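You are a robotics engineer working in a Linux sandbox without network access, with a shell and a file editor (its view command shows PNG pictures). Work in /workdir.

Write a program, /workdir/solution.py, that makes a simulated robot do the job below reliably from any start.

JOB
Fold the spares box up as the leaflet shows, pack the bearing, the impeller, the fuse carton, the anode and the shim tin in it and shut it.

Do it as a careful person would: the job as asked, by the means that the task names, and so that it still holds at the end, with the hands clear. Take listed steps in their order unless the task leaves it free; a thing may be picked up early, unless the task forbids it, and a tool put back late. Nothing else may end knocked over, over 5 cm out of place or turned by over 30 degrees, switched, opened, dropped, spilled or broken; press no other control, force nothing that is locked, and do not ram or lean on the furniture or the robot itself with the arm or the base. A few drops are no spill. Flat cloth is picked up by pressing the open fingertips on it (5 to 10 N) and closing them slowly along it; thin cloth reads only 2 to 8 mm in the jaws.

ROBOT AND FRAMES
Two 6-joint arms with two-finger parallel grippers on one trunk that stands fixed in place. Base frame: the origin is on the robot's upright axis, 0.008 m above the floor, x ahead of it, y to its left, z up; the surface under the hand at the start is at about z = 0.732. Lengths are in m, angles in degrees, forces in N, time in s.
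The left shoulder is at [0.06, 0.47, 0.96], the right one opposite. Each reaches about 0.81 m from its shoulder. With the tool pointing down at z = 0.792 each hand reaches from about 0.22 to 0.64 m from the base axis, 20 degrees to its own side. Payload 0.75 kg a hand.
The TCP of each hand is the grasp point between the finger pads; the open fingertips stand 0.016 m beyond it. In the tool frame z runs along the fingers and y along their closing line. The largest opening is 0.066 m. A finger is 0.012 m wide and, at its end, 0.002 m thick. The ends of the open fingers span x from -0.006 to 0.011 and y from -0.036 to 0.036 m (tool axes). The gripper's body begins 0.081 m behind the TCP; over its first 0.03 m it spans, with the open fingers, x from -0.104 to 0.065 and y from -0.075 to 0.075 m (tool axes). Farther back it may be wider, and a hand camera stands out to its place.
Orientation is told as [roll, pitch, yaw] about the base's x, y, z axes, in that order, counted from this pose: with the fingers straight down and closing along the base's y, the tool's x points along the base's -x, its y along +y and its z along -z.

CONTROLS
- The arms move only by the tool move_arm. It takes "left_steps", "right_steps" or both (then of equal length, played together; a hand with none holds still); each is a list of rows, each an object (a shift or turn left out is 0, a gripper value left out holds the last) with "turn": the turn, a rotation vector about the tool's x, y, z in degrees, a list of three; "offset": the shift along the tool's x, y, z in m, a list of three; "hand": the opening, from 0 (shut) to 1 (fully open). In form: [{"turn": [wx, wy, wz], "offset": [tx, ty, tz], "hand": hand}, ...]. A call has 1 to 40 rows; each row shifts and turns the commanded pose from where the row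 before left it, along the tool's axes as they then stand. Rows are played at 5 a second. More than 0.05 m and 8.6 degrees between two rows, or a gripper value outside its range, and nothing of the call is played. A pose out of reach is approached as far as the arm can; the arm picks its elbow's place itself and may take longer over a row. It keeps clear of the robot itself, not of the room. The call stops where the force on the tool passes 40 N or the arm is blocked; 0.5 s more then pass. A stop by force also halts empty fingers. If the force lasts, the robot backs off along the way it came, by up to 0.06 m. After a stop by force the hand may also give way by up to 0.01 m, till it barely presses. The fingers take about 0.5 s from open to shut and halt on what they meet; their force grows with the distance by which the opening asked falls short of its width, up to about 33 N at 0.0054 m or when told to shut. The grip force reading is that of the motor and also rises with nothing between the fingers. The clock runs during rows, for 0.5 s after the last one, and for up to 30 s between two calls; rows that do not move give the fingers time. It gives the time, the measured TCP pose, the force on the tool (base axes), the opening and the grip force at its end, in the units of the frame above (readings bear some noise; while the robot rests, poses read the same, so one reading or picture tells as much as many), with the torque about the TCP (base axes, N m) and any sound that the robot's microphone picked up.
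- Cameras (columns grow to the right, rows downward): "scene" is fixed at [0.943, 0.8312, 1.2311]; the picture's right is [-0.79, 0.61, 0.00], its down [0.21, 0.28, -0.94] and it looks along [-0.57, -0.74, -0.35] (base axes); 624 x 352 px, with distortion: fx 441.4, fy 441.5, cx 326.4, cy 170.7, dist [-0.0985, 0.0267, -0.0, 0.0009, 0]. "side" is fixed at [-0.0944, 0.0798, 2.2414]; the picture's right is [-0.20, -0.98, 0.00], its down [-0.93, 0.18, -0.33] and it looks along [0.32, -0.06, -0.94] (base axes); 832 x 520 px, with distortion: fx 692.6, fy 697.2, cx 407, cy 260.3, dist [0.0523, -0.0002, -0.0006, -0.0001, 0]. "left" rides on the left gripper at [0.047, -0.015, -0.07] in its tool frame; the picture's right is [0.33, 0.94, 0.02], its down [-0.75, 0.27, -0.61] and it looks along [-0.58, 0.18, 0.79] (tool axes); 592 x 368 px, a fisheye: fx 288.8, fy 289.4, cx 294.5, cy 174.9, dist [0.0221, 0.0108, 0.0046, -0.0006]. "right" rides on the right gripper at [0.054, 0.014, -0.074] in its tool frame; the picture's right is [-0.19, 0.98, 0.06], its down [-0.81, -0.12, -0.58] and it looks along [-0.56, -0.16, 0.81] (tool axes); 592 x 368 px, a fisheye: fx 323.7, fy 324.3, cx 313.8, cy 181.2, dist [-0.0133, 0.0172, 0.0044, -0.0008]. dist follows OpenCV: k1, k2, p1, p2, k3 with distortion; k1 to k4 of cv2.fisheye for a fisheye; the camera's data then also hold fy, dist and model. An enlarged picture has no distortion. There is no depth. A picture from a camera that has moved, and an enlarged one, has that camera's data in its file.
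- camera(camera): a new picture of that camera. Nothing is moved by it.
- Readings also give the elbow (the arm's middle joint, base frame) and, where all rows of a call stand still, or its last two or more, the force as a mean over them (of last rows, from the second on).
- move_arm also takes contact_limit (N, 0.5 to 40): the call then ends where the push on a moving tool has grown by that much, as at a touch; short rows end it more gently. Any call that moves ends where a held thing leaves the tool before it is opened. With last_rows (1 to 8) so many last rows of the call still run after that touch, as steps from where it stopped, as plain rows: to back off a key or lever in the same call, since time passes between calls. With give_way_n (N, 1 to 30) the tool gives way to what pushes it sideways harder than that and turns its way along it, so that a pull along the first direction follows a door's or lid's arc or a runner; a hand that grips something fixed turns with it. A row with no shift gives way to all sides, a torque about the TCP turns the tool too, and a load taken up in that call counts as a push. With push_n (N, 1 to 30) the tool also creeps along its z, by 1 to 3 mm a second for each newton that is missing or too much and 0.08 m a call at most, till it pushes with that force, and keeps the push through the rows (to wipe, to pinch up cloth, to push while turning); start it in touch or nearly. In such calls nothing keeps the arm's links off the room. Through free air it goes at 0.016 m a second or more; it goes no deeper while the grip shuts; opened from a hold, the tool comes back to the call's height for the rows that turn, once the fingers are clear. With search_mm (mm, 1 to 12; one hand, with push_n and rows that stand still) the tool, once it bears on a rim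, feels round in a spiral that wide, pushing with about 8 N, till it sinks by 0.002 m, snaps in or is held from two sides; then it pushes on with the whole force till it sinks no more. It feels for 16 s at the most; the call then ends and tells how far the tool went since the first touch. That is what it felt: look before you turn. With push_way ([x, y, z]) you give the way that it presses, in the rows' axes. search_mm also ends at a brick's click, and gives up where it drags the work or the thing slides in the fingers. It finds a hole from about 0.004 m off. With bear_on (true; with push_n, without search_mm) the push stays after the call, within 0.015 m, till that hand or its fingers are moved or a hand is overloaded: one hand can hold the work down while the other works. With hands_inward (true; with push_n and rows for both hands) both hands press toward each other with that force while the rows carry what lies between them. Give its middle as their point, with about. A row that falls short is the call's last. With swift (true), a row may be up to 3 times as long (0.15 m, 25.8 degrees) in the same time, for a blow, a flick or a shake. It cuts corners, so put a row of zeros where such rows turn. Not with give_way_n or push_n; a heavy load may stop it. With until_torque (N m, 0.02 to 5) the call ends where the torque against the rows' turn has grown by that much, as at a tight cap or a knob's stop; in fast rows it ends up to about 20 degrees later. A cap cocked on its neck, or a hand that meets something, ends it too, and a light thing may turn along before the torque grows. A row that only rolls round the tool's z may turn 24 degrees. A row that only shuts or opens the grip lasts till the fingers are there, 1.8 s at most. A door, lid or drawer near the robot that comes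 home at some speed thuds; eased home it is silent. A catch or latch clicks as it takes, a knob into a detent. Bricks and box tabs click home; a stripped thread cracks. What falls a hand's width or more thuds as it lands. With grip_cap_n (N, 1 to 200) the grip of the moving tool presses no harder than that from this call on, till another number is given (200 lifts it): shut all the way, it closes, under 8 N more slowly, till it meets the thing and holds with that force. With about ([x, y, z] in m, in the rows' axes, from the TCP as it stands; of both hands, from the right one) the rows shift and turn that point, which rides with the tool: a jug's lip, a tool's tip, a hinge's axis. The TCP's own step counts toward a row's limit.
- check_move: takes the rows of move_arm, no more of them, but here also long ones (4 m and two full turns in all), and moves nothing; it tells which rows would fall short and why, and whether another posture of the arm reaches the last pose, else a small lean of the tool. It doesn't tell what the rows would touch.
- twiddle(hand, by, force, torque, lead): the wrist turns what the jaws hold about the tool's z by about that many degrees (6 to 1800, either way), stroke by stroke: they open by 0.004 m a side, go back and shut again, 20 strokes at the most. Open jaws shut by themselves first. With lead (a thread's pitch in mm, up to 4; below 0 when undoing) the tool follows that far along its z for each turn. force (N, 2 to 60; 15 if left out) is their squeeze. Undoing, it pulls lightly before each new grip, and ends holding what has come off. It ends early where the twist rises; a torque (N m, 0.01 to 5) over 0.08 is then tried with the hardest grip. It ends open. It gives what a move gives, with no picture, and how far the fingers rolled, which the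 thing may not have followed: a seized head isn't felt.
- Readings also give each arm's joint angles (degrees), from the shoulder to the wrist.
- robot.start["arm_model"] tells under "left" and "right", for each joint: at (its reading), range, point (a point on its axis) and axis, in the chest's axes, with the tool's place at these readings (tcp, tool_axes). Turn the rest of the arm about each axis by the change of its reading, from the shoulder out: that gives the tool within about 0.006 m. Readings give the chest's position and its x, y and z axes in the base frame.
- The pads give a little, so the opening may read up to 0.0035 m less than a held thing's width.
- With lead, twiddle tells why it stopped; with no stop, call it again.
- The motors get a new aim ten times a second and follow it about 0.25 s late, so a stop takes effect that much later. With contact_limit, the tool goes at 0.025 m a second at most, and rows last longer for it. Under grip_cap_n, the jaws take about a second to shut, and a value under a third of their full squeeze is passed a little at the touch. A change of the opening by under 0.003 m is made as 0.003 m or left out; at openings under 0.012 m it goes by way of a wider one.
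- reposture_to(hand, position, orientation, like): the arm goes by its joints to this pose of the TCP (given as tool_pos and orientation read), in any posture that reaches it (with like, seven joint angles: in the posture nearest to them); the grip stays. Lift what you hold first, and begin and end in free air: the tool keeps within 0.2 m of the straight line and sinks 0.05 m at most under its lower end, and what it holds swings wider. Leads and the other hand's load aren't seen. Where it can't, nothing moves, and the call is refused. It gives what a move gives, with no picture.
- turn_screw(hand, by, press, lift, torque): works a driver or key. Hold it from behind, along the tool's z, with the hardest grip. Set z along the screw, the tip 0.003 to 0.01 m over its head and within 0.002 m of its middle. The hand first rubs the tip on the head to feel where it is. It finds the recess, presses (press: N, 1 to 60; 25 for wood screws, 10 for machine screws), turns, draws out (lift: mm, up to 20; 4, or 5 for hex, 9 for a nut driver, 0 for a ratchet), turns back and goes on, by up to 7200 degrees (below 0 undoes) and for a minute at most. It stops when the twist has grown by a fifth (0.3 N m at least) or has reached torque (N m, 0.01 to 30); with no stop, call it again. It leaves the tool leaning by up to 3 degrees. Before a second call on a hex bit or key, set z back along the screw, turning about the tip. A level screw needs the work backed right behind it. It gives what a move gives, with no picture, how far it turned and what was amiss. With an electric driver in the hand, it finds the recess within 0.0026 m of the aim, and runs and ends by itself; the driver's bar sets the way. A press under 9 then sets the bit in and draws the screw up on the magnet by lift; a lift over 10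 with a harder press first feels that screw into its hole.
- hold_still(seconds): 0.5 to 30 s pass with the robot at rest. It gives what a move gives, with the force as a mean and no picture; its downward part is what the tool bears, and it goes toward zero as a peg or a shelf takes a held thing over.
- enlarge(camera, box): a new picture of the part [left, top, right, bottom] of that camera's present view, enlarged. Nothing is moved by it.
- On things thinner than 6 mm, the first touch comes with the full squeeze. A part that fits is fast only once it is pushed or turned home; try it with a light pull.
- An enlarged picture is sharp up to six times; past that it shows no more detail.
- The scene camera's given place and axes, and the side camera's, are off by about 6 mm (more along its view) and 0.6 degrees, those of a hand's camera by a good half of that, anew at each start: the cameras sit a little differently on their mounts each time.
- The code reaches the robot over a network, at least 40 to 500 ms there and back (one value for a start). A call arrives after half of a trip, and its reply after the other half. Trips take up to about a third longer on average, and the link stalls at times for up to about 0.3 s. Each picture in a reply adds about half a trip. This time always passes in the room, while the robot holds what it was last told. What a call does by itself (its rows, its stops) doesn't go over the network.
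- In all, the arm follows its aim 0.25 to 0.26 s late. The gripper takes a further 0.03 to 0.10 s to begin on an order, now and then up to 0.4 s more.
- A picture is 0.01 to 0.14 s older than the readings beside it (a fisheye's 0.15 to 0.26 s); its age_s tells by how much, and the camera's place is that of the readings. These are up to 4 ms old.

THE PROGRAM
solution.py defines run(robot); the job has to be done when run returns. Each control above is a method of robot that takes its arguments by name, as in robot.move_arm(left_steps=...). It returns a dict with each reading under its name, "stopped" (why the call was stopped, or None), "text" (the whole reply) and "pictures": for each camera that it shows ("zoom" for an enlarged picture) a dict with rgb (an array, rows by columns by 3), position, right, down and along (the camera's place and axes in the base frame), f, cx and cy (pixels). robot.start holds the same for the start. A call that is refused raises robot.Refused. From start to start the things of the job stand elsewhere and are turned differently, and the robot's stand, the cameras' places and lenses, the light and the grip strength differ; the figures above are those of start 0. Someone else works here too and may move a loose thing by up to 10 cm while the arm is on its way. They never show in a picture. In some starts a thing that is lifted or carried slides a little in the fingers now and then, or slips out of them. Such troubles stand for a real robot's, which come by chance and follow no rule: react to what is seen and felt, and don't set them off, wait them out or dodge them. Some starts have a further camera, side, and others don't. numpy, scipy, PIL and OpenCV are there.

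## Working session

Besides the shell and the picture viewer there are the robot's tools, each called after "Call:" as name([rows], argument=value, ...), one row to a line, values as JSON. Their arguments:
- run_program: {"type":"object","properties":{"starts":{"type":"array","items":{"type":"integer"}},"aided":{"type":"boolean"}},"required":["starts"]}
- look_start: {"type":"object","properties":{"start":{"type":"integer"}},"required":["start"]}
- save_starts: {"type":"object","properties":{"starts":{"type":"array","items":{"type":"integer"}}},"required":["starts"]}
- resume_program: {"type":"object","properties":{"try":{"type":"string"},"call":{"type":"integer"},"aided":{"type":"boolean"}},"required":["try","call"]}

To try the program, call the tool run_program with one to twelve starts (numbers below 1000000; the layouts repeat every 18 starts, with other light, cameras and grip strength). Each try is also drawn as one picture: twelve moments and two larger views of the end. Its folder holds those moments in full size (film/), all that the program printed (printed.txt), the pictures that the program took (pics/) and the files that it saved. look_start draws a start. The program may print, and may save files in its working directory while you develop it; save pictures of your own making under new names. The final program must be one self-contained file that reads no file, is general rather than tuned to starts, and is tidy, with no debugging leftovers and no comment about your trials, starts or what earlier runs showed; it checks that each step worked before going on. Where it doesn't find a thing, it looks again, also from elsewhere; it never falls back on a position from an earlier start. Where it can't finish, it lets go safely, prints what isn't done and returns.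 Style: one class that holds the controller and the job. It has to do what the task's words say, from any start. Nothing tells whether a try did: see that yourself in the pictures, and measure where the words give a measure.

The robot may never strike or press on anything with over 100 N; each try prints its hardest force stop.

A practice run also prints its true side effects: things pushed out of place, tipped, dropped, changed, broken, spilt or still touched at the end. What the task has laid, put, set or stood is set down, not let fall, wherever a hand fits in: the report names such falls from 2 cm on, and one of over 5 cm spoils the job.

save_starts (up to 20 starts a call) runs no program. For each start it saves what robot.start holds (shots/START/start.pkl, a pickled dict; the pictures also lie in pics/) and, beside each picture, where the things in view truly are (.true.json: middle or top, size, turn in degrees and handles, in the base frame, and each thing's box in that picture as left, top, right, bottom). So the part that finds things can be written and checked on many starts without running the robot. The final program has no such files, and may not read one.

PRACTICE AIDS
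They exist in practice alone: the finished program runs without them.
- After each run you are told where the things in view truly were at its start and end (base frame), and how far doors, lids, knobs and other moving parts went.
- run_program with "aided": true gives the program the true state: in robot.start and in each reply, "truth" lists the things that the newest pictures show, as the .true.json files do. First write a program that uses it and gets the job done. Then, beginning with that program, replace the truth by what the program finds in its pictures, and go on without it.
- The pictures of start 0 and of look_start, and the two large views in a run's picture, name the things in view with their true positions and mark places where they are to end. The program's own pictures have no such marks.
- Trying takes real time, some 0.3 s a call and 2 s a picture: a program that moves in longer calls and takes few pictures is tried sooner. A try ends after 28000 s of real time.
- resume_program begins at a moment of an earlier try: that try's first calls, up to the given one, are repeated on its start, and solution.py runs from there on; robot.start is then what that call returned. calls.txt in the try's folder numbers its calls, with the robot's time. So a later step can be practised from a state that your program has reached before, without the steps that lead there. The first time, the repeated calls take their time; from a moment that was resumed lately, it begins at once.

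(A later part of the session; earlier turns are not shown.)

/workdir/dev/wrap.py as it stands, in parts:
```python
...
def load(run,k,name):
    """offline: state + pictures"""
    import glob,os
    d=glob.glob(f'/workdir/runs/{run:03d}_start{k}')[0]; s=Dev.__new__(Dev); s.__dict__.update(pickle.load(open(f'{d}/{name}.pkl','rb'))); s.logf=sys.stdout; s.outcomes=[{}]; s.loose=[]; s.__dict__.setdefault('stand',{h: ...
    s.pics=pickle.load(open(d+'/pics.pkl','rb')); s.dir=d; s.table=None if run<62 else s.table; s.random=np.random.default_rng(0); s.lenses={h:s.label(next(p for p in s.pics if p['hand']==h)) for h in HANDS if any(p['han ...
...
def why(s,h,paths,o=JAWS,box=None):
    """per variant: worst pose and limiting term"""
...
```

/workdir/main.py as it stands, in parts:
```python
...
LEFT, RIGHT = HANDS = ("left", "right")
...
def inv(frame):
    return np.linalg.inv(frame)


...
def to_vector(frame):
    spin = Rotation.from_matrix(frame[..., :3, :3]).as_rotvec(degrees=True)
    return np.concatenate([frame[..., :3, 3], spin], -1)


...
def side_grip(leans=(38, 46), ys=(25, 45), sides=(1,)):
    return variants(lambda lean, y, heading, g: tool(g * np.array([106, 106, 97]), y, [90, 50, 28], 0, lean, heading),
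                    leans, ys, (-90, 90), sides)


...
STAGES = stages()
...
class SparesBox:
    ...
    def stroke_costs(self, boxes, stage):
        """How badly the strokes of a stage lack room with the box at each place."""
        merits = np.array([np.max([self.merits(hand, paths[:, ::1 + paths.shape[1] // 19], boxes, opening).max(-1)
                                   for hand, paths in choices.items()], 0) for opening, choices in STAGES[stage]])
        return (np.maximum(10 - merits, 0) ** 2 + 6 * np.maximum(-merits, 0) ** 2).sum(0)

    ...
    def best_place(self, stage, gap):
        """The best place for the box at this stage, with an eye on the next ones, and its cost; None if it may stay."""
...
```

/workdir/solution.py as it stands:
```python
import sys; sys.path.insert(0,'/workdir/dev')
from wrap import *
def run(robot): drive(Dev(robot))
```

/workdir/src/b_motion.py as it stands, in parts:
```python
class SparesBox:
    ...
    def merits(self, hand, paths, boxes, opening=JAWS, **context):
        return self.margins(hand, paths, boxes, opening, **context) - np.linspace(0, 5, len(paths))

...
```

```bash
cd /workdir && sed -n '/def raise_front_wall/,/def raise_back_wall/p;/def look_at_lid/,/def fold_flap/p' src/e_job.py; awk '/MARK s11/,/MARK s12/' runs/083_start54/log.txt | grep -v "view/travel" | cut -c1-110 | head -24; awk '/MARK s5/,/MARK s6/' runs/083_start114/log.txt | grep -v "travel" | cut -c1-110 | tail -16
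```

```text
    def raise_front_wall(self):
        if self.angles["front wall"] > 28:
            return
        self.make_room("front wall")
        self.prise("wall top", 9)
        self.hold(LEFT, PINS[LEFT])
        path = self.choose(RIGHT, wall_lift(), 40)
        self.travel(RIGHT, path[0], 40)
        self.go(RIGHT, self.feel_height(RIGHT, path, 0), step=9, grip_cap_n=200)
        self.let_go()
        self.angles["wall top"] = max(self.angles["wall top"], 17)
        self.look(RIGHT, {"front wall": 40})
        require(self.angles["front wall"] > 28, "the front wall has not stayed up")

    def roll_front_wall(self):
        self.make_room("inner wall")
        path = self.choose(LEFT, side_grip())
        self.travel(LEFT, path[0])
        self.go(LEFT, path[1:])
        self.take_sheet()
        self.press(LEFT, 9)
        path = self.choose(RIGHT, roll_over(self.angles["front wall"], self.angles["wall top"] + self.angles["inner wall"]))
        openings = ROLL_OVER[:, 6] - ROLL_OVER[:, 7]
        self.travel(RIGHT, path[0])
        for rows, force in ((slice(1, 7), 200), (slice(7, 11), 12), (slice(11, 17), 200)):
            self.go(RIGHT, path[rows], openings[rows], step=6, grip_cap_n=force)
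        latched = any(self.latch_tabs(path[17:], openings[17:]) for _ in range(7))
        self.angles.update({"front wall": 52, "wall top": 57, "inner wall": 44})
        self.go(RIGHT, path[15], JAWS, grip_cap_n=200)
        self.let_go()
        require(latched, "the inner wall has not stayed down")
        self.angles.update(FRONT_FOLDED)
        self.look(RIGHT, {})

    def latch_tabs(self, path, openings):
        """Pinch the double wall, then rock it in a light grip so that the tabs drop; tells whether it stays shut."""
        for rows in (slice(0, 2), slice(2, 3), slice(3, None)):
            self.go(RIGHT, path[rows], openings[rows], step=6, grip_cap_n=200)
        require(self.grip(RIGHT, 0) > 6.3, "the inner wall has not come along")
        self.grip(RIGHT, 0, 7)
        self.go(RIGHT, at(0, -78, 10) @ rx([-7, 5, -7, 0]) @ at(0, 78, -14) @ path[-1])
        self.grip(RIGHT, 30)
        return 6 < self.grip(RIGHT, 0, 5) < 13

    def seat_tabs(self):
        self.let_go()
        self.hold(RIGHT, at(z=49) @ holding((0,), (-75,), (0, -12), (-90, 90)), 28)
        height = self.reached(RIGHT)[2, 3]
        self.rise(RIGHT, 110)
        self.look(RIGHT, {})
        require(41 < height < 55, "the front wall was not pressed home")

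    def raise_back_wall(self):
    def look_at_lid(self, expected):
        self.look(LEFT, {**expected, **{name: self.angles[name] for name in ("back wall", "lid")}})

    def fold_wing(self, g):
        wing = SIDES[g] + " wing"
        self.make_room(wing)
        if self.angles[wing] < 25:
            self.hold(RIGHT, BACK_PIN, 27)
            path = self.choose(LEFT, wing_lift(g, self.open_lid(), self.angles[wing]), 20)
            self.travel(LEFT, path[0], 45)
            self.go(LEFT, path[1], step=20)
            self.take_sheet()
            self.go(LEFT, path[2:-1])
            self.grip(LEFT, 22)
            self.go(LEFT, path[-1], step=20)
            self.look_at_lid({wing: 40})
        self.hold(RIGHT, BACK_PIN, 27)
        path, openings = self.choose(LEFT, wing_pinch(g, self.open_lid()), 30), WING_PINCH[:, 3]
        self.travel(LEFT, path[0], openings[0])
        self.go(LEFT, path[1], step=20)
        self.go(LEFT, path[2:], openings[2:], step=6, grip_cap_n=200)
        self.grip(LEFT, 0)
        self.grip(LEFT, 16)
        self.go(LEFT, at(*21 * self.open_lid()[:3, 2]) @ path[-1], [JAWS], step=5)
        self.go(LEFT, path[0] @ inv(path[1]) @ self.aimed(LEFT), step=20)
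        self.look_at_lid({wing: 94})
        require(self.angles[wing] > 86, f"the {wing} has not stayed in")

    def fold_flap(self):
MARK s11 613 t=1857 real=2165
614 r let_go/rise [-2 47 74] w66 N0 P-1  @3,-7,-2,0
615 r take_wall/travel [  1 -80  74] w30 N0 P1  @3,-7,-2,0
616 r carry/take_wall [  6 -76  47] w30 N1 P41  @7,-3,-2,0 stopped in row 4 (right hand): the force on the too
FAIL 12 stopped in row 4 (right hand): the force on the tool passed its limit at 47 N (the readings are from a
618 r let_go/rise [  9 -74  82] w30 N0 P13  @8,-3,-2,0
619 l travel/anchor [ 22 222 197] w0 N0 P0  @8,-3,-2,0
625 LOOK q0.69 21s [-1 11  0] bw42/35 l-7/-0 fl-0/-12 fbe100/89 nbe100/89 nW3/0
626 r travel/anchor [  6 -76  83] w0 N0 P0  @5,-5,-2,1
627 r take_wall/travel [ -1 -78  75] w30 N0 P-1  @5,-5,-2,1
628 r carry/take_wall [  4 -74  47] w30 N1 P40  @8,-1,-2,2 stopped in row 4 (right hand): the force on the too
FAIL 12 stopped in row 4 (right hand): the force on the tool passed its limit at 46 N (the readings are from a
630 r let_go/rise [  6 -72  82] w30 N0 P12  @8,-1,-2,2
631 l travel/anchor [-78 254 185] w0 N0 P0  @8,-1,-2,2
637 LOOK q0.89 12s [-1  3  0] bw39/35 l-7/-1 fl-0/-12 fbe100/89 nbe100/89 nW17/0
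638 r travel/anchor [  2 -68  82] w0 N0 P0  @5,4,-2,2
639 r take_wall/travel [ -1 -79  75] w30 N0 P1  @5,4,-2,2
640 r carry/take_wall [  1 -79  22] w30 N0 P1  @5,4,-2,2
641 r take_wall/grip [  1 -79  21] w9 N26 P-0  @5,5,-2,2
642 l park/travel [ -7 513 271] w66 N0 P5  @5,5,-2,2
643 r make_room/carry [-11 -74  22] w9 N27 P-0  @1,10,-2,-5
644 r carry/grip [ -1 -79  19] w50 N0 P-5  @3,6,-2,1
645 r carry/rise [ -1 -78  75] w50 N0 P1  @3,6,-2,1
651 LOOK q0.78 22s [-2  0  1] bw35/34 l-2/-1 fl-0/-12 fbe100/89 nbe100/89 nW132/0
304 r roll_front_wall/latch_tabs [-53 -72  14] w30 N3 P2 iw55 fw90 wt98 @3,3,-3,0 stopped in row 4 (right hand
305 l roll_front_wall/latch_tabs [97 26 26] w2 N25 P11  @3,3,-3,0
306 r roll_front_wall/latch_tabs [-52 -72  15] w30 N4 P2  @3,3,-2,0
307 r roll_front_wall/latch_tabs [-50 -74  15] w25 N22 P4 nfe92 iw67 wt92 ffe92 @6,3,-3,0
308 r roll_front_wall/latch_tabs [-48 -80  18] w13 N21 P19 nfe90 iw98 fw89 wt74 ns88 ffe90 @6,2,-2,1
309 r latch_tabs/grip [-48 -81  18] w12 N18 P19 iw103 wt71 @6,2,-2,1
310 r latch_tabs/grip [-48 -81  18] w11 N7 P19 iw106 @6,2,-2,1
311 r roll_front_wall/latch_tabs [-48 -80  14] w11 N5 P19  @6,2,-3,1
312 r latch_tabs/grip [-48 -81  14] w30 N0 P19  @6,2,-3,1
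313 r latch_tabs/grip [-48 -81  14] w11 N6 P19  @5,1,-2,1
314 r roll_front_wall [-52 -76  26] w66 N0 P17  @5,1,-3,1
315 l let_go/grip [97 25 26] w26 N0 P-0  @5,1,-2,1
316 l let_go/rise [98 19 92] w26 N0 P10  @5,1,-2,1
317 r let_go/rise [-52 -78  82] w66 N0 P15  @5,1,-2,1
325 LOOK q0.93 0s [0 1 0] wt88/70 iw91/106
MARK s6 325 t=869 real=823
```

```bash
cd /workdir && for d in runs/07[026]_* runs/083_*; do [ -f $d/log.txt ] && echo -n "$(basename $d | sed 's/_start/:/') $(awk '/MARK s6/,/MARK s7/' $d/log.txt | grep 'hold/press' | tail -1 | sed 's/.*\[\(.*\)\].*/\1/' | awk '{print $3}') $(awk '/MARK s6/,/MARK s7/' $d/log.txt | grep LOOK | tail -1 | grep -o 'wt[0-9/]*'); "; done
```

```text
070:10 48 ; 070:11 50 ; 070:12 50 ; 070:13 49 ; 070:18  ; 070:21 49 ; 070:22 50 ; 070:26 48 ; 070:33 49 ; 072:36 47 ; 072:37 50 ; 072:38 49 ; 072:41 49 ; 072:42 48 ; 072:43 50 ; 072:44 50 ; 072:45 49 ; 072:50 48 ; 072:51 49 ; 072:52 49 ; 072:53 49 ; 076:100 47 ; 076:104 49 ; 076:105 49 ; 076:111 49 ; 076:54  ; 076:55 50 ; 083:114 50 wt88/70; 083:126 48 ; 083:144 47 ; 083:54 48 ; 083:57  ; 083:85 49 ; 
```

```bash
cd /workdir && grep -il "click\|sound\|heard" runs/0[678]*/log.txt | wc -l; grep -ih "click\|sound\|heard" runs/0[78]*/log.txt | cut -c1-150 | head -5; for d in runs/07[026]_* runs/083_*; do [ -f $d/log.txt ] && echo -n "$(basename $d | sed 's/.*_start//'): $(awk '/MARK s5/,/MARK s6/' $d/log.txt | grep 'latch_tabs/grip' | grep -o ' w[0-9]* ' | tr -d ' w' | grep -v '^30\|^29' | tr '\n' ',') $(awk '/MARK s5/,/MARK s6/' $d/log.txt | grep -v LOOK| grep -o 'wt[0-9]*' | tail -1)>$(awk '/MARK s5/,/MARK s7/' $d/log.txt | grep -v LOOK| grep -o 'wt[0-9]*' | tail -1 | tr -d wt); "; done; sed -n '/^# Place of the pushing/,/^def lid_frame/p' src/a_strokes.py | head -24;  awk '/MARK s5/,/MARK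 s6/' runs/083_start114/log.txt | grep -v "travel" | cut -c1-110 | head -22 | tail -14
```

```text
51
300 r roll_front_wall/latch_tabs [-47 -81  14] w9 N6 P13 iw100 wt80 @9,-3,-1,1 heard: click, click
373 r roll_front_wall/latch_tabs [-48 -80  13] w9 N5 P18 iw100 wt80 @0,1,-1,-0 heard: click, click
287 r roll_front_wall/latch_tabs [-46 -79  19] w9 N6 P18 iw100 wt80 @5,-8,-3,-0 heard: click, click
366 r roll_front_wall/latch_tabs [-48 -81  14] w9 N6 P18 iw100 wt80 @5,-7,-2,-0 heard: click, click
298 r roll_front_wall/latch_tabs [-50 -77  21] w9 N6 P15 wt80 iw100 @3,3,-0,1 heard: click, click
10: 8,9,9, wt80>90; 11: 8,9,9, wt80>89; 12: 8,9,9, wt80>86; 13: 8,8,9, wt80>85; 18: 5,6,31,8, wt25>25; 21: 8,9,9, wt80>88; 22: 8,8,9, wt80>89; 26: 8,9,9, wt80>80; 33: 8,8,9, wt80>88; 36: 8,9,9, wt80>90; 37: 8,9,8, wt80>89; 38: 8,8,9, wt79>89; 41: 8,9,9, wt80>90; 42: 5,8,8,9, wt79>89; 43: 8,8,9, wt80>85; 44: 8,9,9, wt80>80; 45: 8,8,9, wt79>84; 50: 8,8,9, wt80>89; 51: 8,9,9, wt80>90; 52: 8,8,8, wt80>88; 53: 8,9,9, wt80>88; 100: 9,9,9, wt80>90; 104: 8,9,9, wt80>90; 105: 8,9,10, wt78>89; 111: 8,8,9, wt78>89; 54:  >; 55: 8,9,9, wt80>89; 114: 12,11,11, wt71>71; 126: 9,9,9, wt80>89; 144: 8,9,8, wt80>89; 54: 16,17,18,8,9,10, wt80>89; 57:  >; 85: 9,9,9, wt80>89; # Place of the pushing fingertip, leans, heading, opening, and by how much the jaws squeeze.
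ROLL_OVER = np.array([
    (-55, -200, 115, 0, -16, -78, 66, 0), (-55, -185, 42, 0, -16, -78, 66, 0), (-55, -122, 48, -3, -13, -78, 66, 0),
    (-56, -98, 68, -9, -7, -78, 66, 0),
    (-58, -66, 77, -16, 1, -78, 66, 0), (-62, -51, 70, -22, 8, -78, 66, 0), (-60, -40, 56, -22, 8, -78, 66, 0),
    (-57, -40, 56, -24, 8, -78, 55, 2), (-55, -40, 56, -24, 8, -78, 44, 5), (-55, -39, 56, -24, 8, -78, 44, 5),
    (-55, -38, 38, -20, 8, -78, 44, 3), (-55, -44, 25, -20, 8, -78, 46, 0), (-55, -44, 25, -6, 0, -78, 66, 0),
    (-55, -44, 25, -4, -2, -52, 66, 0), (-55, -44, 24, -2, -4, -26, 66, 0), (-55, -45, 22, 0, -6, 0, 66, 0),
    (-55, -47, 19, 0, -6, 0, 39, 0), (-54, -54, 13, 0, 2, 0, 33, 0), (-53, -58, 10, 0, 12, 0, 30, 0),
    (-52, -63, 10, 0, 12, 0, 24, 24), (-52, -72, 10, 0, 12, 0, 16, 16), (-52, -78, 10, 0, 3, 0, 9, 9)])


def roll_over(start=40, bend=15):
    """One finger rolls the front wall over while the other draws the near side upright; then both pinch it.

    The more the wall top is bent already, the lower the finger keeps, so that it stays behind the inner wall's edge.
    An inner wall that already lies over like a roof is drawn along from above.
    """
    x, y, z, lean_x, lean_y, heading, opening, _ = ROLL_OVER.T.copy()
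    wall, lever = np.array([np.clip(start, 20, 42), 65, 90, 90]), np.array([12, 22, 32, 38])
    top = wall + np.r_[[bend + 15] * 3, bend / 2 + 48]
    y[2:6], z[2:6] = -81.8 - 49 * cos(wall) - lever * cos(top), 49 * sin(wall) + lever * sin(top)
    if bend > 75:
        y[:6], z[:6] = (-85, -80, -72, -58, -46, -42), (115, 75, 54, 52, 52, 54)
304 r roll_front_wall/latch_tabs [-53 -72  14] w30 N3 P2 iw55 fw90 wt98 @3,3,-3,0 stopped in row 4 (right hand
305 l roll_front_wall/latch_tabs [97 26 26] w2 N25 P11  @3,3,-3,0
306 r roll_front_wall/latch_tabs [-52 -72  15] w30 N4 P2  @3,3,-2,0
307 r roll_front_wall/latch_tabs [-50 -74  15] w25 N22 P4 nfe92 iw67 wt92 ffe92 @6,3,-3,0
308 r roll_front_wall/latch_tabs [-48 -80  18] w13 N21 P19 nfe90 iw98 fw89 wt74 ns88 ffe90 @6,2,-2,1
309 r latch_tabs/grip [-48 -81  18] w12 N18 P19 iw103 wt71 @6,2,-2,1
310 r latch_tabs/grip [-48 -81  18] w11 N7 P19 iw106 @6,2,-2,1
311 r roll_front_wall/latch_tabs [-48 -80  14] w11 N5 P19  @6,2,-3,1
312 r latch_tabs/grip [-48 -81  14] w30 N0 P19  @6,2,-3,1
313 r latch_tabs/grip [-48 -81  14] w11 N6 P19  @5,1,-2,1
314 r roll_front_wall [-52 -76  26] w66 N0 P17  @5,1,-3,1
315 l let_go/grip [97 25 26] w26 N0 P-0  @5,1,-2,1
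316 l let_go/rise [98 19 92] w26 N0 P10  @5,1,-2,1
317 r let_go/rise [-52 -78  82] w66 N0 P15  @5,1,-2,1
```

```bash
cd /workdir && for d in runs/07[026]_* runs/083_*; do [ -f $d/log.txt ] && echo -n "$(basename $d | sed 's/.*_start//'):$(awk '/MARK s/{m=$2} /heard/{n=gsub(/click/,""); sub(/.*heard:/,""); printf " %s*%d%s", m,n,(n?"":$0)}' $d/log.txt | cut -c1-60); "; done; echo; sed -n '/def play/,/def go/p' src/b_motion.py; grep -A8 "^297 " runs/083_start114/log.txt | cut -c1-190
```

```text
10: s5*2; 11: s5*2; 12: s5*2; 13: s5*2; 18:; 21: s5*2; 22: s5*2; 26: s5*2; 33: s5*2; 36: s5*2; 37: s5*2; 38: s6*2; 41: s5*2; 42: s6*2; 43: s5*2; 44: s5*2; 45: s6*2; 50: s5*2; 51: s5*2; 52: s5*2; 53: s5*2; 100: s5*2; 104: s5*2; 105: s6*2; 111: s6*2; 54:; 55: s5*2; 114:; 126: s5*2; 144: s5*2; 54: s5*2; 57:; 85: s5*2; 
    def play(self, hand, path, openings=None, **options):
        """Move through joint angles, a row each, with commands that allow for the joints' lag."""
        waiting = []
        for q, opening in zip(path, np.broadcast_to(openings, len(path))):
            change = q - self.aim[hand]
            way = np.where(np.abs(change) > .01, np.sign(change), self.way[hand])
            if self.trim[hand]:
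                way[1] = 1
            reverses = way[1] != self.way[hand][1] and abs(change[1]) > .17
            self.way[hand] = way
            if reverses:
                waiting.append((self.command(hand, self.aim[hand]), opening))
            waiting.append((self.command(hand, q), opening))
            self.aim[hand] = q
        while waiting:
            rows, owners = [], []
            for index, (command, opening) in enumerate(waiting):
                if len(rows) > 34:
                    break
                rows += self.rows_to(hand, command, opening)
                owners += [index] * (len(rows) - len(owners))
            reply = self.call("move_arm", **{hand + "_steps": rows}, **options)
            stopped = reply["stopped"] or "out of reach" in reply["text"] and f"the {hand} hand does not reach"
            if not stopped:
                waiting = waiting[owners[-1] + 1:]
                continue
            # A stop resets the commands of both hands to where they are.
            for each in HANDS:
                self.sent[each] = joints(each, self.read_pose(each))
                self.adrift.add(each)
            if self.load or "left the tool" not in stopped:
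                self.aim[hand], self.trim[hand] = self.true_joints(hand), 0
                raise RuntimeError(stopped)
            self.play(OTHER[hand], [self.aim[OTHER[hand]]])
            row = next((int(word) for word in stopped.split() if word.isdigit()), 1)
            waiting = waiting[owners[min(max(row, 1), len(owners)) - 1]:]

    def go(self, hand, poses, openings=None, step=12, **options):
297 l take_sheet/grip [94 26 27] w2 N25 P1 fs89 @1,4,-3,0
298 l roll_front_wall/press [94 26 27] w2 N25 P13  @1,4,-3,0
299 r roll_front_wall/travel [ -88 -204  113] w66 N0 P4  @2,4,-3,0
300 r roll_front_wall [-90 -88  63] w66 N0 P-25 wt21 fw88 @2,4,-3,0
301 r roll_front_wall [-88 -50  47] w66 N0 P3 nfe110 ns82 iw13 wt66 fw91 ffe111 @1,4,-3,-1
302 r roll_front_wall [-77 -43  34] w44 N7 P6 fs91 nfe104 ns92 iw17 wt84 ffe104 @3,4,-3,-1
303 r roll_front_wall [-53 -65  19] w40 N4 P5 nfe90 iw36 wt94 fw88 ns90 ffe90 @3,3,-3,0
304 r roll_front_wall/latch_tabs [-53 -72  14] w30 N3 P2 iw55 fw90 wt98 @3,3,-3,0 stopped in row 4 (right hand): the held thing left the tool; the commanded pose is now the measured one
305 l roll_front_wall/latch_tabs [97 26 26] w2 N25 P11  @3,3,-3,0
```

```bash
cd /workdir && for k in 126 54; do awk '/MARK s7/,/MARK s13/' runs/083_start$k/log.txt | grep "LOOK\|MARK" | sed 's/ t=.*//; s/^[0-9]* LOOK//; s/ [0-9]*s / /' | cut -c1-75| head -22 | tr '\n' ';'; echo; done;  for d in runs/07[26]_* runs/083_*; do [ -f $d/log.txt ] && echo -n "$(grep 'fold_wing/grip' $d/log.txt | grep -o ' w[0-9] ' | tr -d ' w\n') "; done; echo; sed -n '/def scan_angle/,/def look/p' src/d_look.py; grep -A6 "^527 " runs/083_start54/log.txt | cut -c1-100
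```

```text
MARK s7 397; q0.89 [-1  2  0] fbe-5/-5; q0.94 [0 2 0] fs92/91 fbe96/96;MARK s8 428; q0.92 [0 1 0] nbe-15/-14; q0.87 [-1  2  0] ns90/90 nbe97/96;MARK s9 459; q0.92 [0 1 0] bw33/32 l-1/-0 fl-14/-15;MARK s10 490; q0.95 [0 1 0] bw33/33 l-1/-2 fW42/40; q0.86 [0 1 0] bw32/33 l1/0 fW93/94;MARK s11 521; q0.91 [-1  1  0] bw33/32 l-1/-0 nW-1/0; q0.95 [0 1 0] bw34/34 l-1/-1 nW40/39; q0.89 [0 1 0] bw35/33 l-1/-1 nW91/92;MARK s12 566; q0.94 [0 1 0] bw35/33 l-2/-0 fl49/50;MARK s13 579;
MARK s7 438; q0.84 [-2  1  0] fbe-2/-2; q0.92 [-2  1  0] fs92/91 fbe100/101;MARK s8 472; q0.86 [-2  1  0] nbe-15/-14; q0.87 [-1 -1  0] ns89/90 nbe100/101;MARK s9 504; q0.19 [ -8  82 -26] bw41/29 l12/-2 fl-0/-15 fbe100/89 nbe100/89; q0.24 [ 22 140 -15] bw1/29 l-0/-2 fl-0/-15 fbe100/89 nbe100/89; q0.32 [-38  11 -11] bw21/29 l4/-2 fl0/-15 fbe100/89 nbe100/89; q0.24 [-88  48 -29] bw8/29 l18/-2 fl81/-15 fbe100/89 nbe100/89; q0.42 [-2 15 -3] bw32/28 l-11/-2 fl53/-15 fbe100/89 nbe100/89; q0.35 [-38  24 -12] bw32/28 l-12/-2 fl91/-15 fbe100/89 nbe100/89; q0.63 [-1 11  0] bw36/28 l-11/-2 fl-0/-15 fbe100/89 nbe100/89;MARK s10 568; q0.90 [-2  1  0] bw33/33 l-1/-1 fl-0/-15 fbe100/89 fW-0/0 nbe100/89; q0.74 [-1 11  1] bw43/35 l-10/-2 fl-0/-15 fbe100/89 fW54/40 nbe100/89; q0.64 [-1 12  1] bw46/35 l-11/-1 fl-0/-12 fbe100/89 fW99/94 nbe100/89;MARK s11 613; q0.69 [-1 11  0] bw42/35 l-7/-0 fl-0/-12 fbe100/89 nbe100/89 nW3/0; q0.89 [-1  3  0] bw39/35 l-7/-1 fl-0/-12 fbe100/89 nbe100/89 nW17/0; q0.78 [-2  0  1] bw35/34 l-2/-1 fl-0/-12 fbe100/89 nbe100/89 nW132/0;
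56 56 66 57 66 56 66 57 56 56 56 65 77 66 66 56  67  56 46 52  57 
    def scan_angle(self, pictures, name):
        """The angle of a panel at which it explains the most edge points and covers the least of the bare top."""
        carried = [name]
        for other, (parent, _, _) in PANELS.items():
            carried += [other] * (parent in carried)
        moving = np.isin(STRETCH_PANEL, [list(PANELS).index(each) for each in carried])
        candidates = np.r_[self.angles[name], np.arange(-30 * name.endswith(" ear"), 94 if name in SHUT else 135, 3)]
        scores = np.r_[25., np.zeros(len(candidates) - 1)]
        printed = self.angles["back wall"] + self.angles["lid"] > 120  # the lid's lettering looks like edges
        for picture in pictures:
            edges, bare = np.vstack(picture["edges"][:1 if printed else 2]), shrink(picture["top"], 9)
            fixed = np.vstack([stretches(picture["view"], self.angles, ~moving), apply(picture["view"], TAB_SLOTS)])
            edges = edges[~along(edges, fixed, picture["f"])]
            for index, angle in enumerate(candidates):
                ends = stretches(picture["view"], {**self.angles, name: angle}, moving)
                scores[index] += along(edges, ends, picture["f"]).sum() - sample(picture, bare, ends[:, 0]).sum() / 2
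        return candidates[scores.argmax()]

    def estimate(self, pictures, expected):
        """The box's state that best explains pictures, sought from the expected one, the last one and, at need, others."""
        box, before, fits = self.box, self.angles, []
        for trial in range(40):
            x, y, angle = (trial > 1) * self.random.normal(0, [45, 45, 10])
            self.box, self.angles = box @ at(x, y) @ rz(angle), before if trial % 2 else {**before, **expected}
            self.fit_box(pictures, expected, (40, 14, 5))
            for name in expected:
                self.angles[name] = self.scan_angle(pictures, name)
            fits.append((self.fit_box(pictures, expected, (10, 4, 2)) - .03 * min(trial, 2), self.box, self.angles))
            if fits[-1][0] > .88 - .01 * trial:
                break
        _, self.box, self.angles = max(fits, key=lambda fit: fit[0])
        return self.fit_box(pictures, expected, (2,))

    def look(self, hand, expected=None):
527 r let_go/rise [ 1 38 82] w66 N0 P12 bw59 l3 fbe88 nbe88 @7,-30,24,2 tilt18
528 l travel/anchor [  0  64 198] w0 N0 P0  @6,-43,18,1 tilt14
529 l view/travel [ 60  91 191] w66 N0 P3 fl-17 bw73 l11 @36,-28,23,27 tilt15
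531 l view/travel [-85 123 125] w66 N0 P0 fl-15 l-1 bw35 @42,-44,-2,32
533 l view/travel [-23 211 125] w66 N0 P3 bw29 @63,-31,-2,33
534 LOOK q0.19 32s [ -8  82 -26] bw41/29 l12/-2 fl-0/-15 fbe100/89 nbe100/89
535 l view/travel [-27 113 270] w66 N0 P1  @63,-31,-2,33
```

```bash
cd /workdir && python3 - <<'E'
import sys; sys.path.insert(0,'dev')
from wrap import *
s=load(83,57,'s0'); print(to_vector(s.box)[[0,1,5]],to_vector(s.leaflet)[[0,1,5]],s.table.ravel())
for i in range(3):
    b,c=s.best_place('far side',35); print(to_vector(b)[[0,1,5]],round(float(c)),[round(float(s.stroke_costs(b,n))) for n in list(STAGES)[:4]])
s=load(83,57,'s1'); print(to_vector(s.box)[[0,1,5]])
for i in range(3):
    b,c=s.best_place('near side',35); print(None if b is None else to_vector(b)[[0,1,5]],round(float(c)),end=' ')
    if b is not None:
        move=inv(s.box)@b; paths = side_grip((20, -20, 35, -35), (45, 0), [1]); paths=np.concatenate([paths, move @ paths[:, -1:]], 1)
        print([round(float(s.merits(h,paths,s.box).max())) for h in HANDS])
why(s,RIGHT,paths[:8])
E
sed -n '/def margins/,/def merits/p' src/b_motion.py
```

```text
[ 298.8 -286.3   -9.5] [ 449. -365.   -8.] [-350. -525.  195.  585.]
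[ 303.1 -209.9   -9.5] 16 [0, 49043, 10, 36805]
[ 303.1 -208.3   -9.5] 17 [0, 49004, 5, 36803]
[ 303.4 -209.2   -9.5] 17 [0, 48596, 8, 36595]
[ 303.1 -209.2  -10. ]
[361.6  18.9   9.6] 2502 [-98, 10]
[362.2  11.2  19.8] 168 [-98, -12]
[361.7  13.7  19. ] 179 [-98, -11]
joint(3, 2)=-186 other(2, 0)=-31 | joint(3, 2)=-193 other(2, 0)=-36 | joint(3, 2)=-146 other(3, 0)=-15 | joint(3, 2)=-153 other(3, 0)=-13 | joint(3, 2)=-70 other(3, 0)=-42 | joint(3, 2)=-75 other(3, 0)=-43 | joint(3, 2)=-43 other(3, 0)=-22 | joint(3, 2)=-47 other(3, 0)=-26 | 
    def margins(self, hand, paths, boxes, opening=JAWS, **context):
        """Least margin of each path (choices, poses) with the box at each place."""
        q = self.postures(hand, boxes[..., None, None, :, :] @ paths)
        wraps = np.abs(np.diff(q, axis=-2)).max((-1, -2), initial=0) > 150
        return np.minimum(self.room(hand, q, opening, **context).min(-1), 25) - 100 * wraps

    def merits(self, hand, paths, boxes, opening=JAWS, **context):
```

```bash
cd /workdir && sed -n '/def fold_side/,/def raise_front_wall/p;/def fold_flap/,/def plan_transfer/p;/def shut/,/def tuck_flap/p' src/e_job.py | grep -v '^$'
```

```text
    def fold_side(self, g):
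        side = SIDES[g] + " side"
        if self.angles[side] > 68:
            return
        self.make_room(side)
        self.prise(side, 7)
        sweeps = {hand: side_sweep(g, end, self.angles[side]) for hand, end in ENDS.items()}
        hand = max(ENDS, key=lambda each: self.merits(each, sweeps[each], self.box).max())
        self.hold(OTHER[hand], side_pin(g, -ENDS[hand]))
        path = self.choose(hand, sweeps[hand])
        self.travel(hand, path[0])
        path = self.feel_height(hand, path, 0)
        self.go(hand, path[:-6], step=8, grip_cap_n=200)
        with suppress(RuntimeError):  # the ears may stop the last of the stroke
            self.go(hand, path[-6:-4], step=5)
            self.call("hold_still", seconds=1)
        self.go(hand, path[-4:])
        self.let_go()
        self.look(hand, {side: 75, SIDES[g] + " front ear": -8, SIDES[g] + " back ear": -8})
        require(self.angles[side] > 66, f"the {side} has not stayed up")
    def fold_ear(self, g, hand):
        side, ear, end = SIDES[g] + " side", SIDES[g] + (" back ear" if hand == LEFT else " front ear"), ENDS[hand]
        self.make_room(ear)
        self.hold(OTHER[hand], PINS[OTHER[hand]])
        if self.angles[ear] < 55:
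            path = self.choose(hand, ear_sweep(g, end, self.angles[ear]))
            self.travel(hand, path[0])
            self.go(hand, path[1:])
            self.angles[ear] = 65
        path, openings = self.choose(hand, ear_pinch(g, end, self.angles[side]), 45), EAR_PINCH[:, 3]
        self.travel(hand, path[0], openings[0])
        self.go(hand, path[1:], openings[1:], step=15, grip_cap_n=200)
        doubled = 4.5 < self.grip(hand, 0) < 11
        self.grip(hand, 14)
        self.go(hand, [*path[-2:1:-1], at(0, -20 * end) @ path[0]], [*openings[-2:1:-1], openings[0]], step=15)
        self.look(hand, {ear: 92, side: self.angles[side]})
        require(doubled, f"the {ear} was not pressed flat")
    def raise_front_wall(self):
    def fold_flap(self):
        self.make_room("flap")
        self.hold(RIGHT, BACK_PIN, 27)
        path = self.choose(LEFT, flap_fold(self.angles["back wall"], self.angles["lid"], self.angles["flap"]), 20)
        self.travel(LEFT, path[0], 45)
        self.go(LEFT, path[1], step=20)
        self.take_sheet()
        self.go(LEFT, path[2:-1])
        self.grip(LEFT, 26)
        self.go(LEFT, path[-1], step=20)
        self.rise(RIGHT, 75)
        self.look_at_lid({"flap": 53})
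        require(self.angles["flap"] > 38, "the flap has not stayed in")
    # ------------------------------------------------------------ packing and shutting
    def plan_transfer(self, name, targets):
    def shut(self):
        if self.angles["back wall"] + self.angles["lid"] < 168:
            self.make_room("lid")
            self.seat_tabs()  # carrying the box by its front wall draws them up a little
            self.tip_lid()
            self.tuck_flap()
        above, on = self.choose(RIGHT, LID_PAT)
        self.travel(RIGHT, above)
        self.go(RIGHT, on)
        self.rise(RIGHT, 110)
        self.look(RIGHT, SHUT)
        require(self.angles["back wall"] + self.angles["lid"] > 174, "the lid has not stayed down")
    def tip_lid(self):
        """The left hand brings the lid over the box and stays there, while the right one keeps the box from sliding."""
        push, back = self.choose(LEFT, lid_push(), 30), self.choose(RIGHT, BACKSTOP)
        self.travel(RIGHT, back[0])
        self.go(RIGHT, back[1])
        self.travel(LEFT, at(0, 60, 10) @ push[0], 0)
        self.angles.update(AJAR)
        self.go(LEFT, push, np.interp(LID_PUSH[:, 0], [30, 70], [0, JAWS]), grip_cap_n=200)
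        self.go(RIGHT, back[0], step=20)
    def tuck_flap(self):
```

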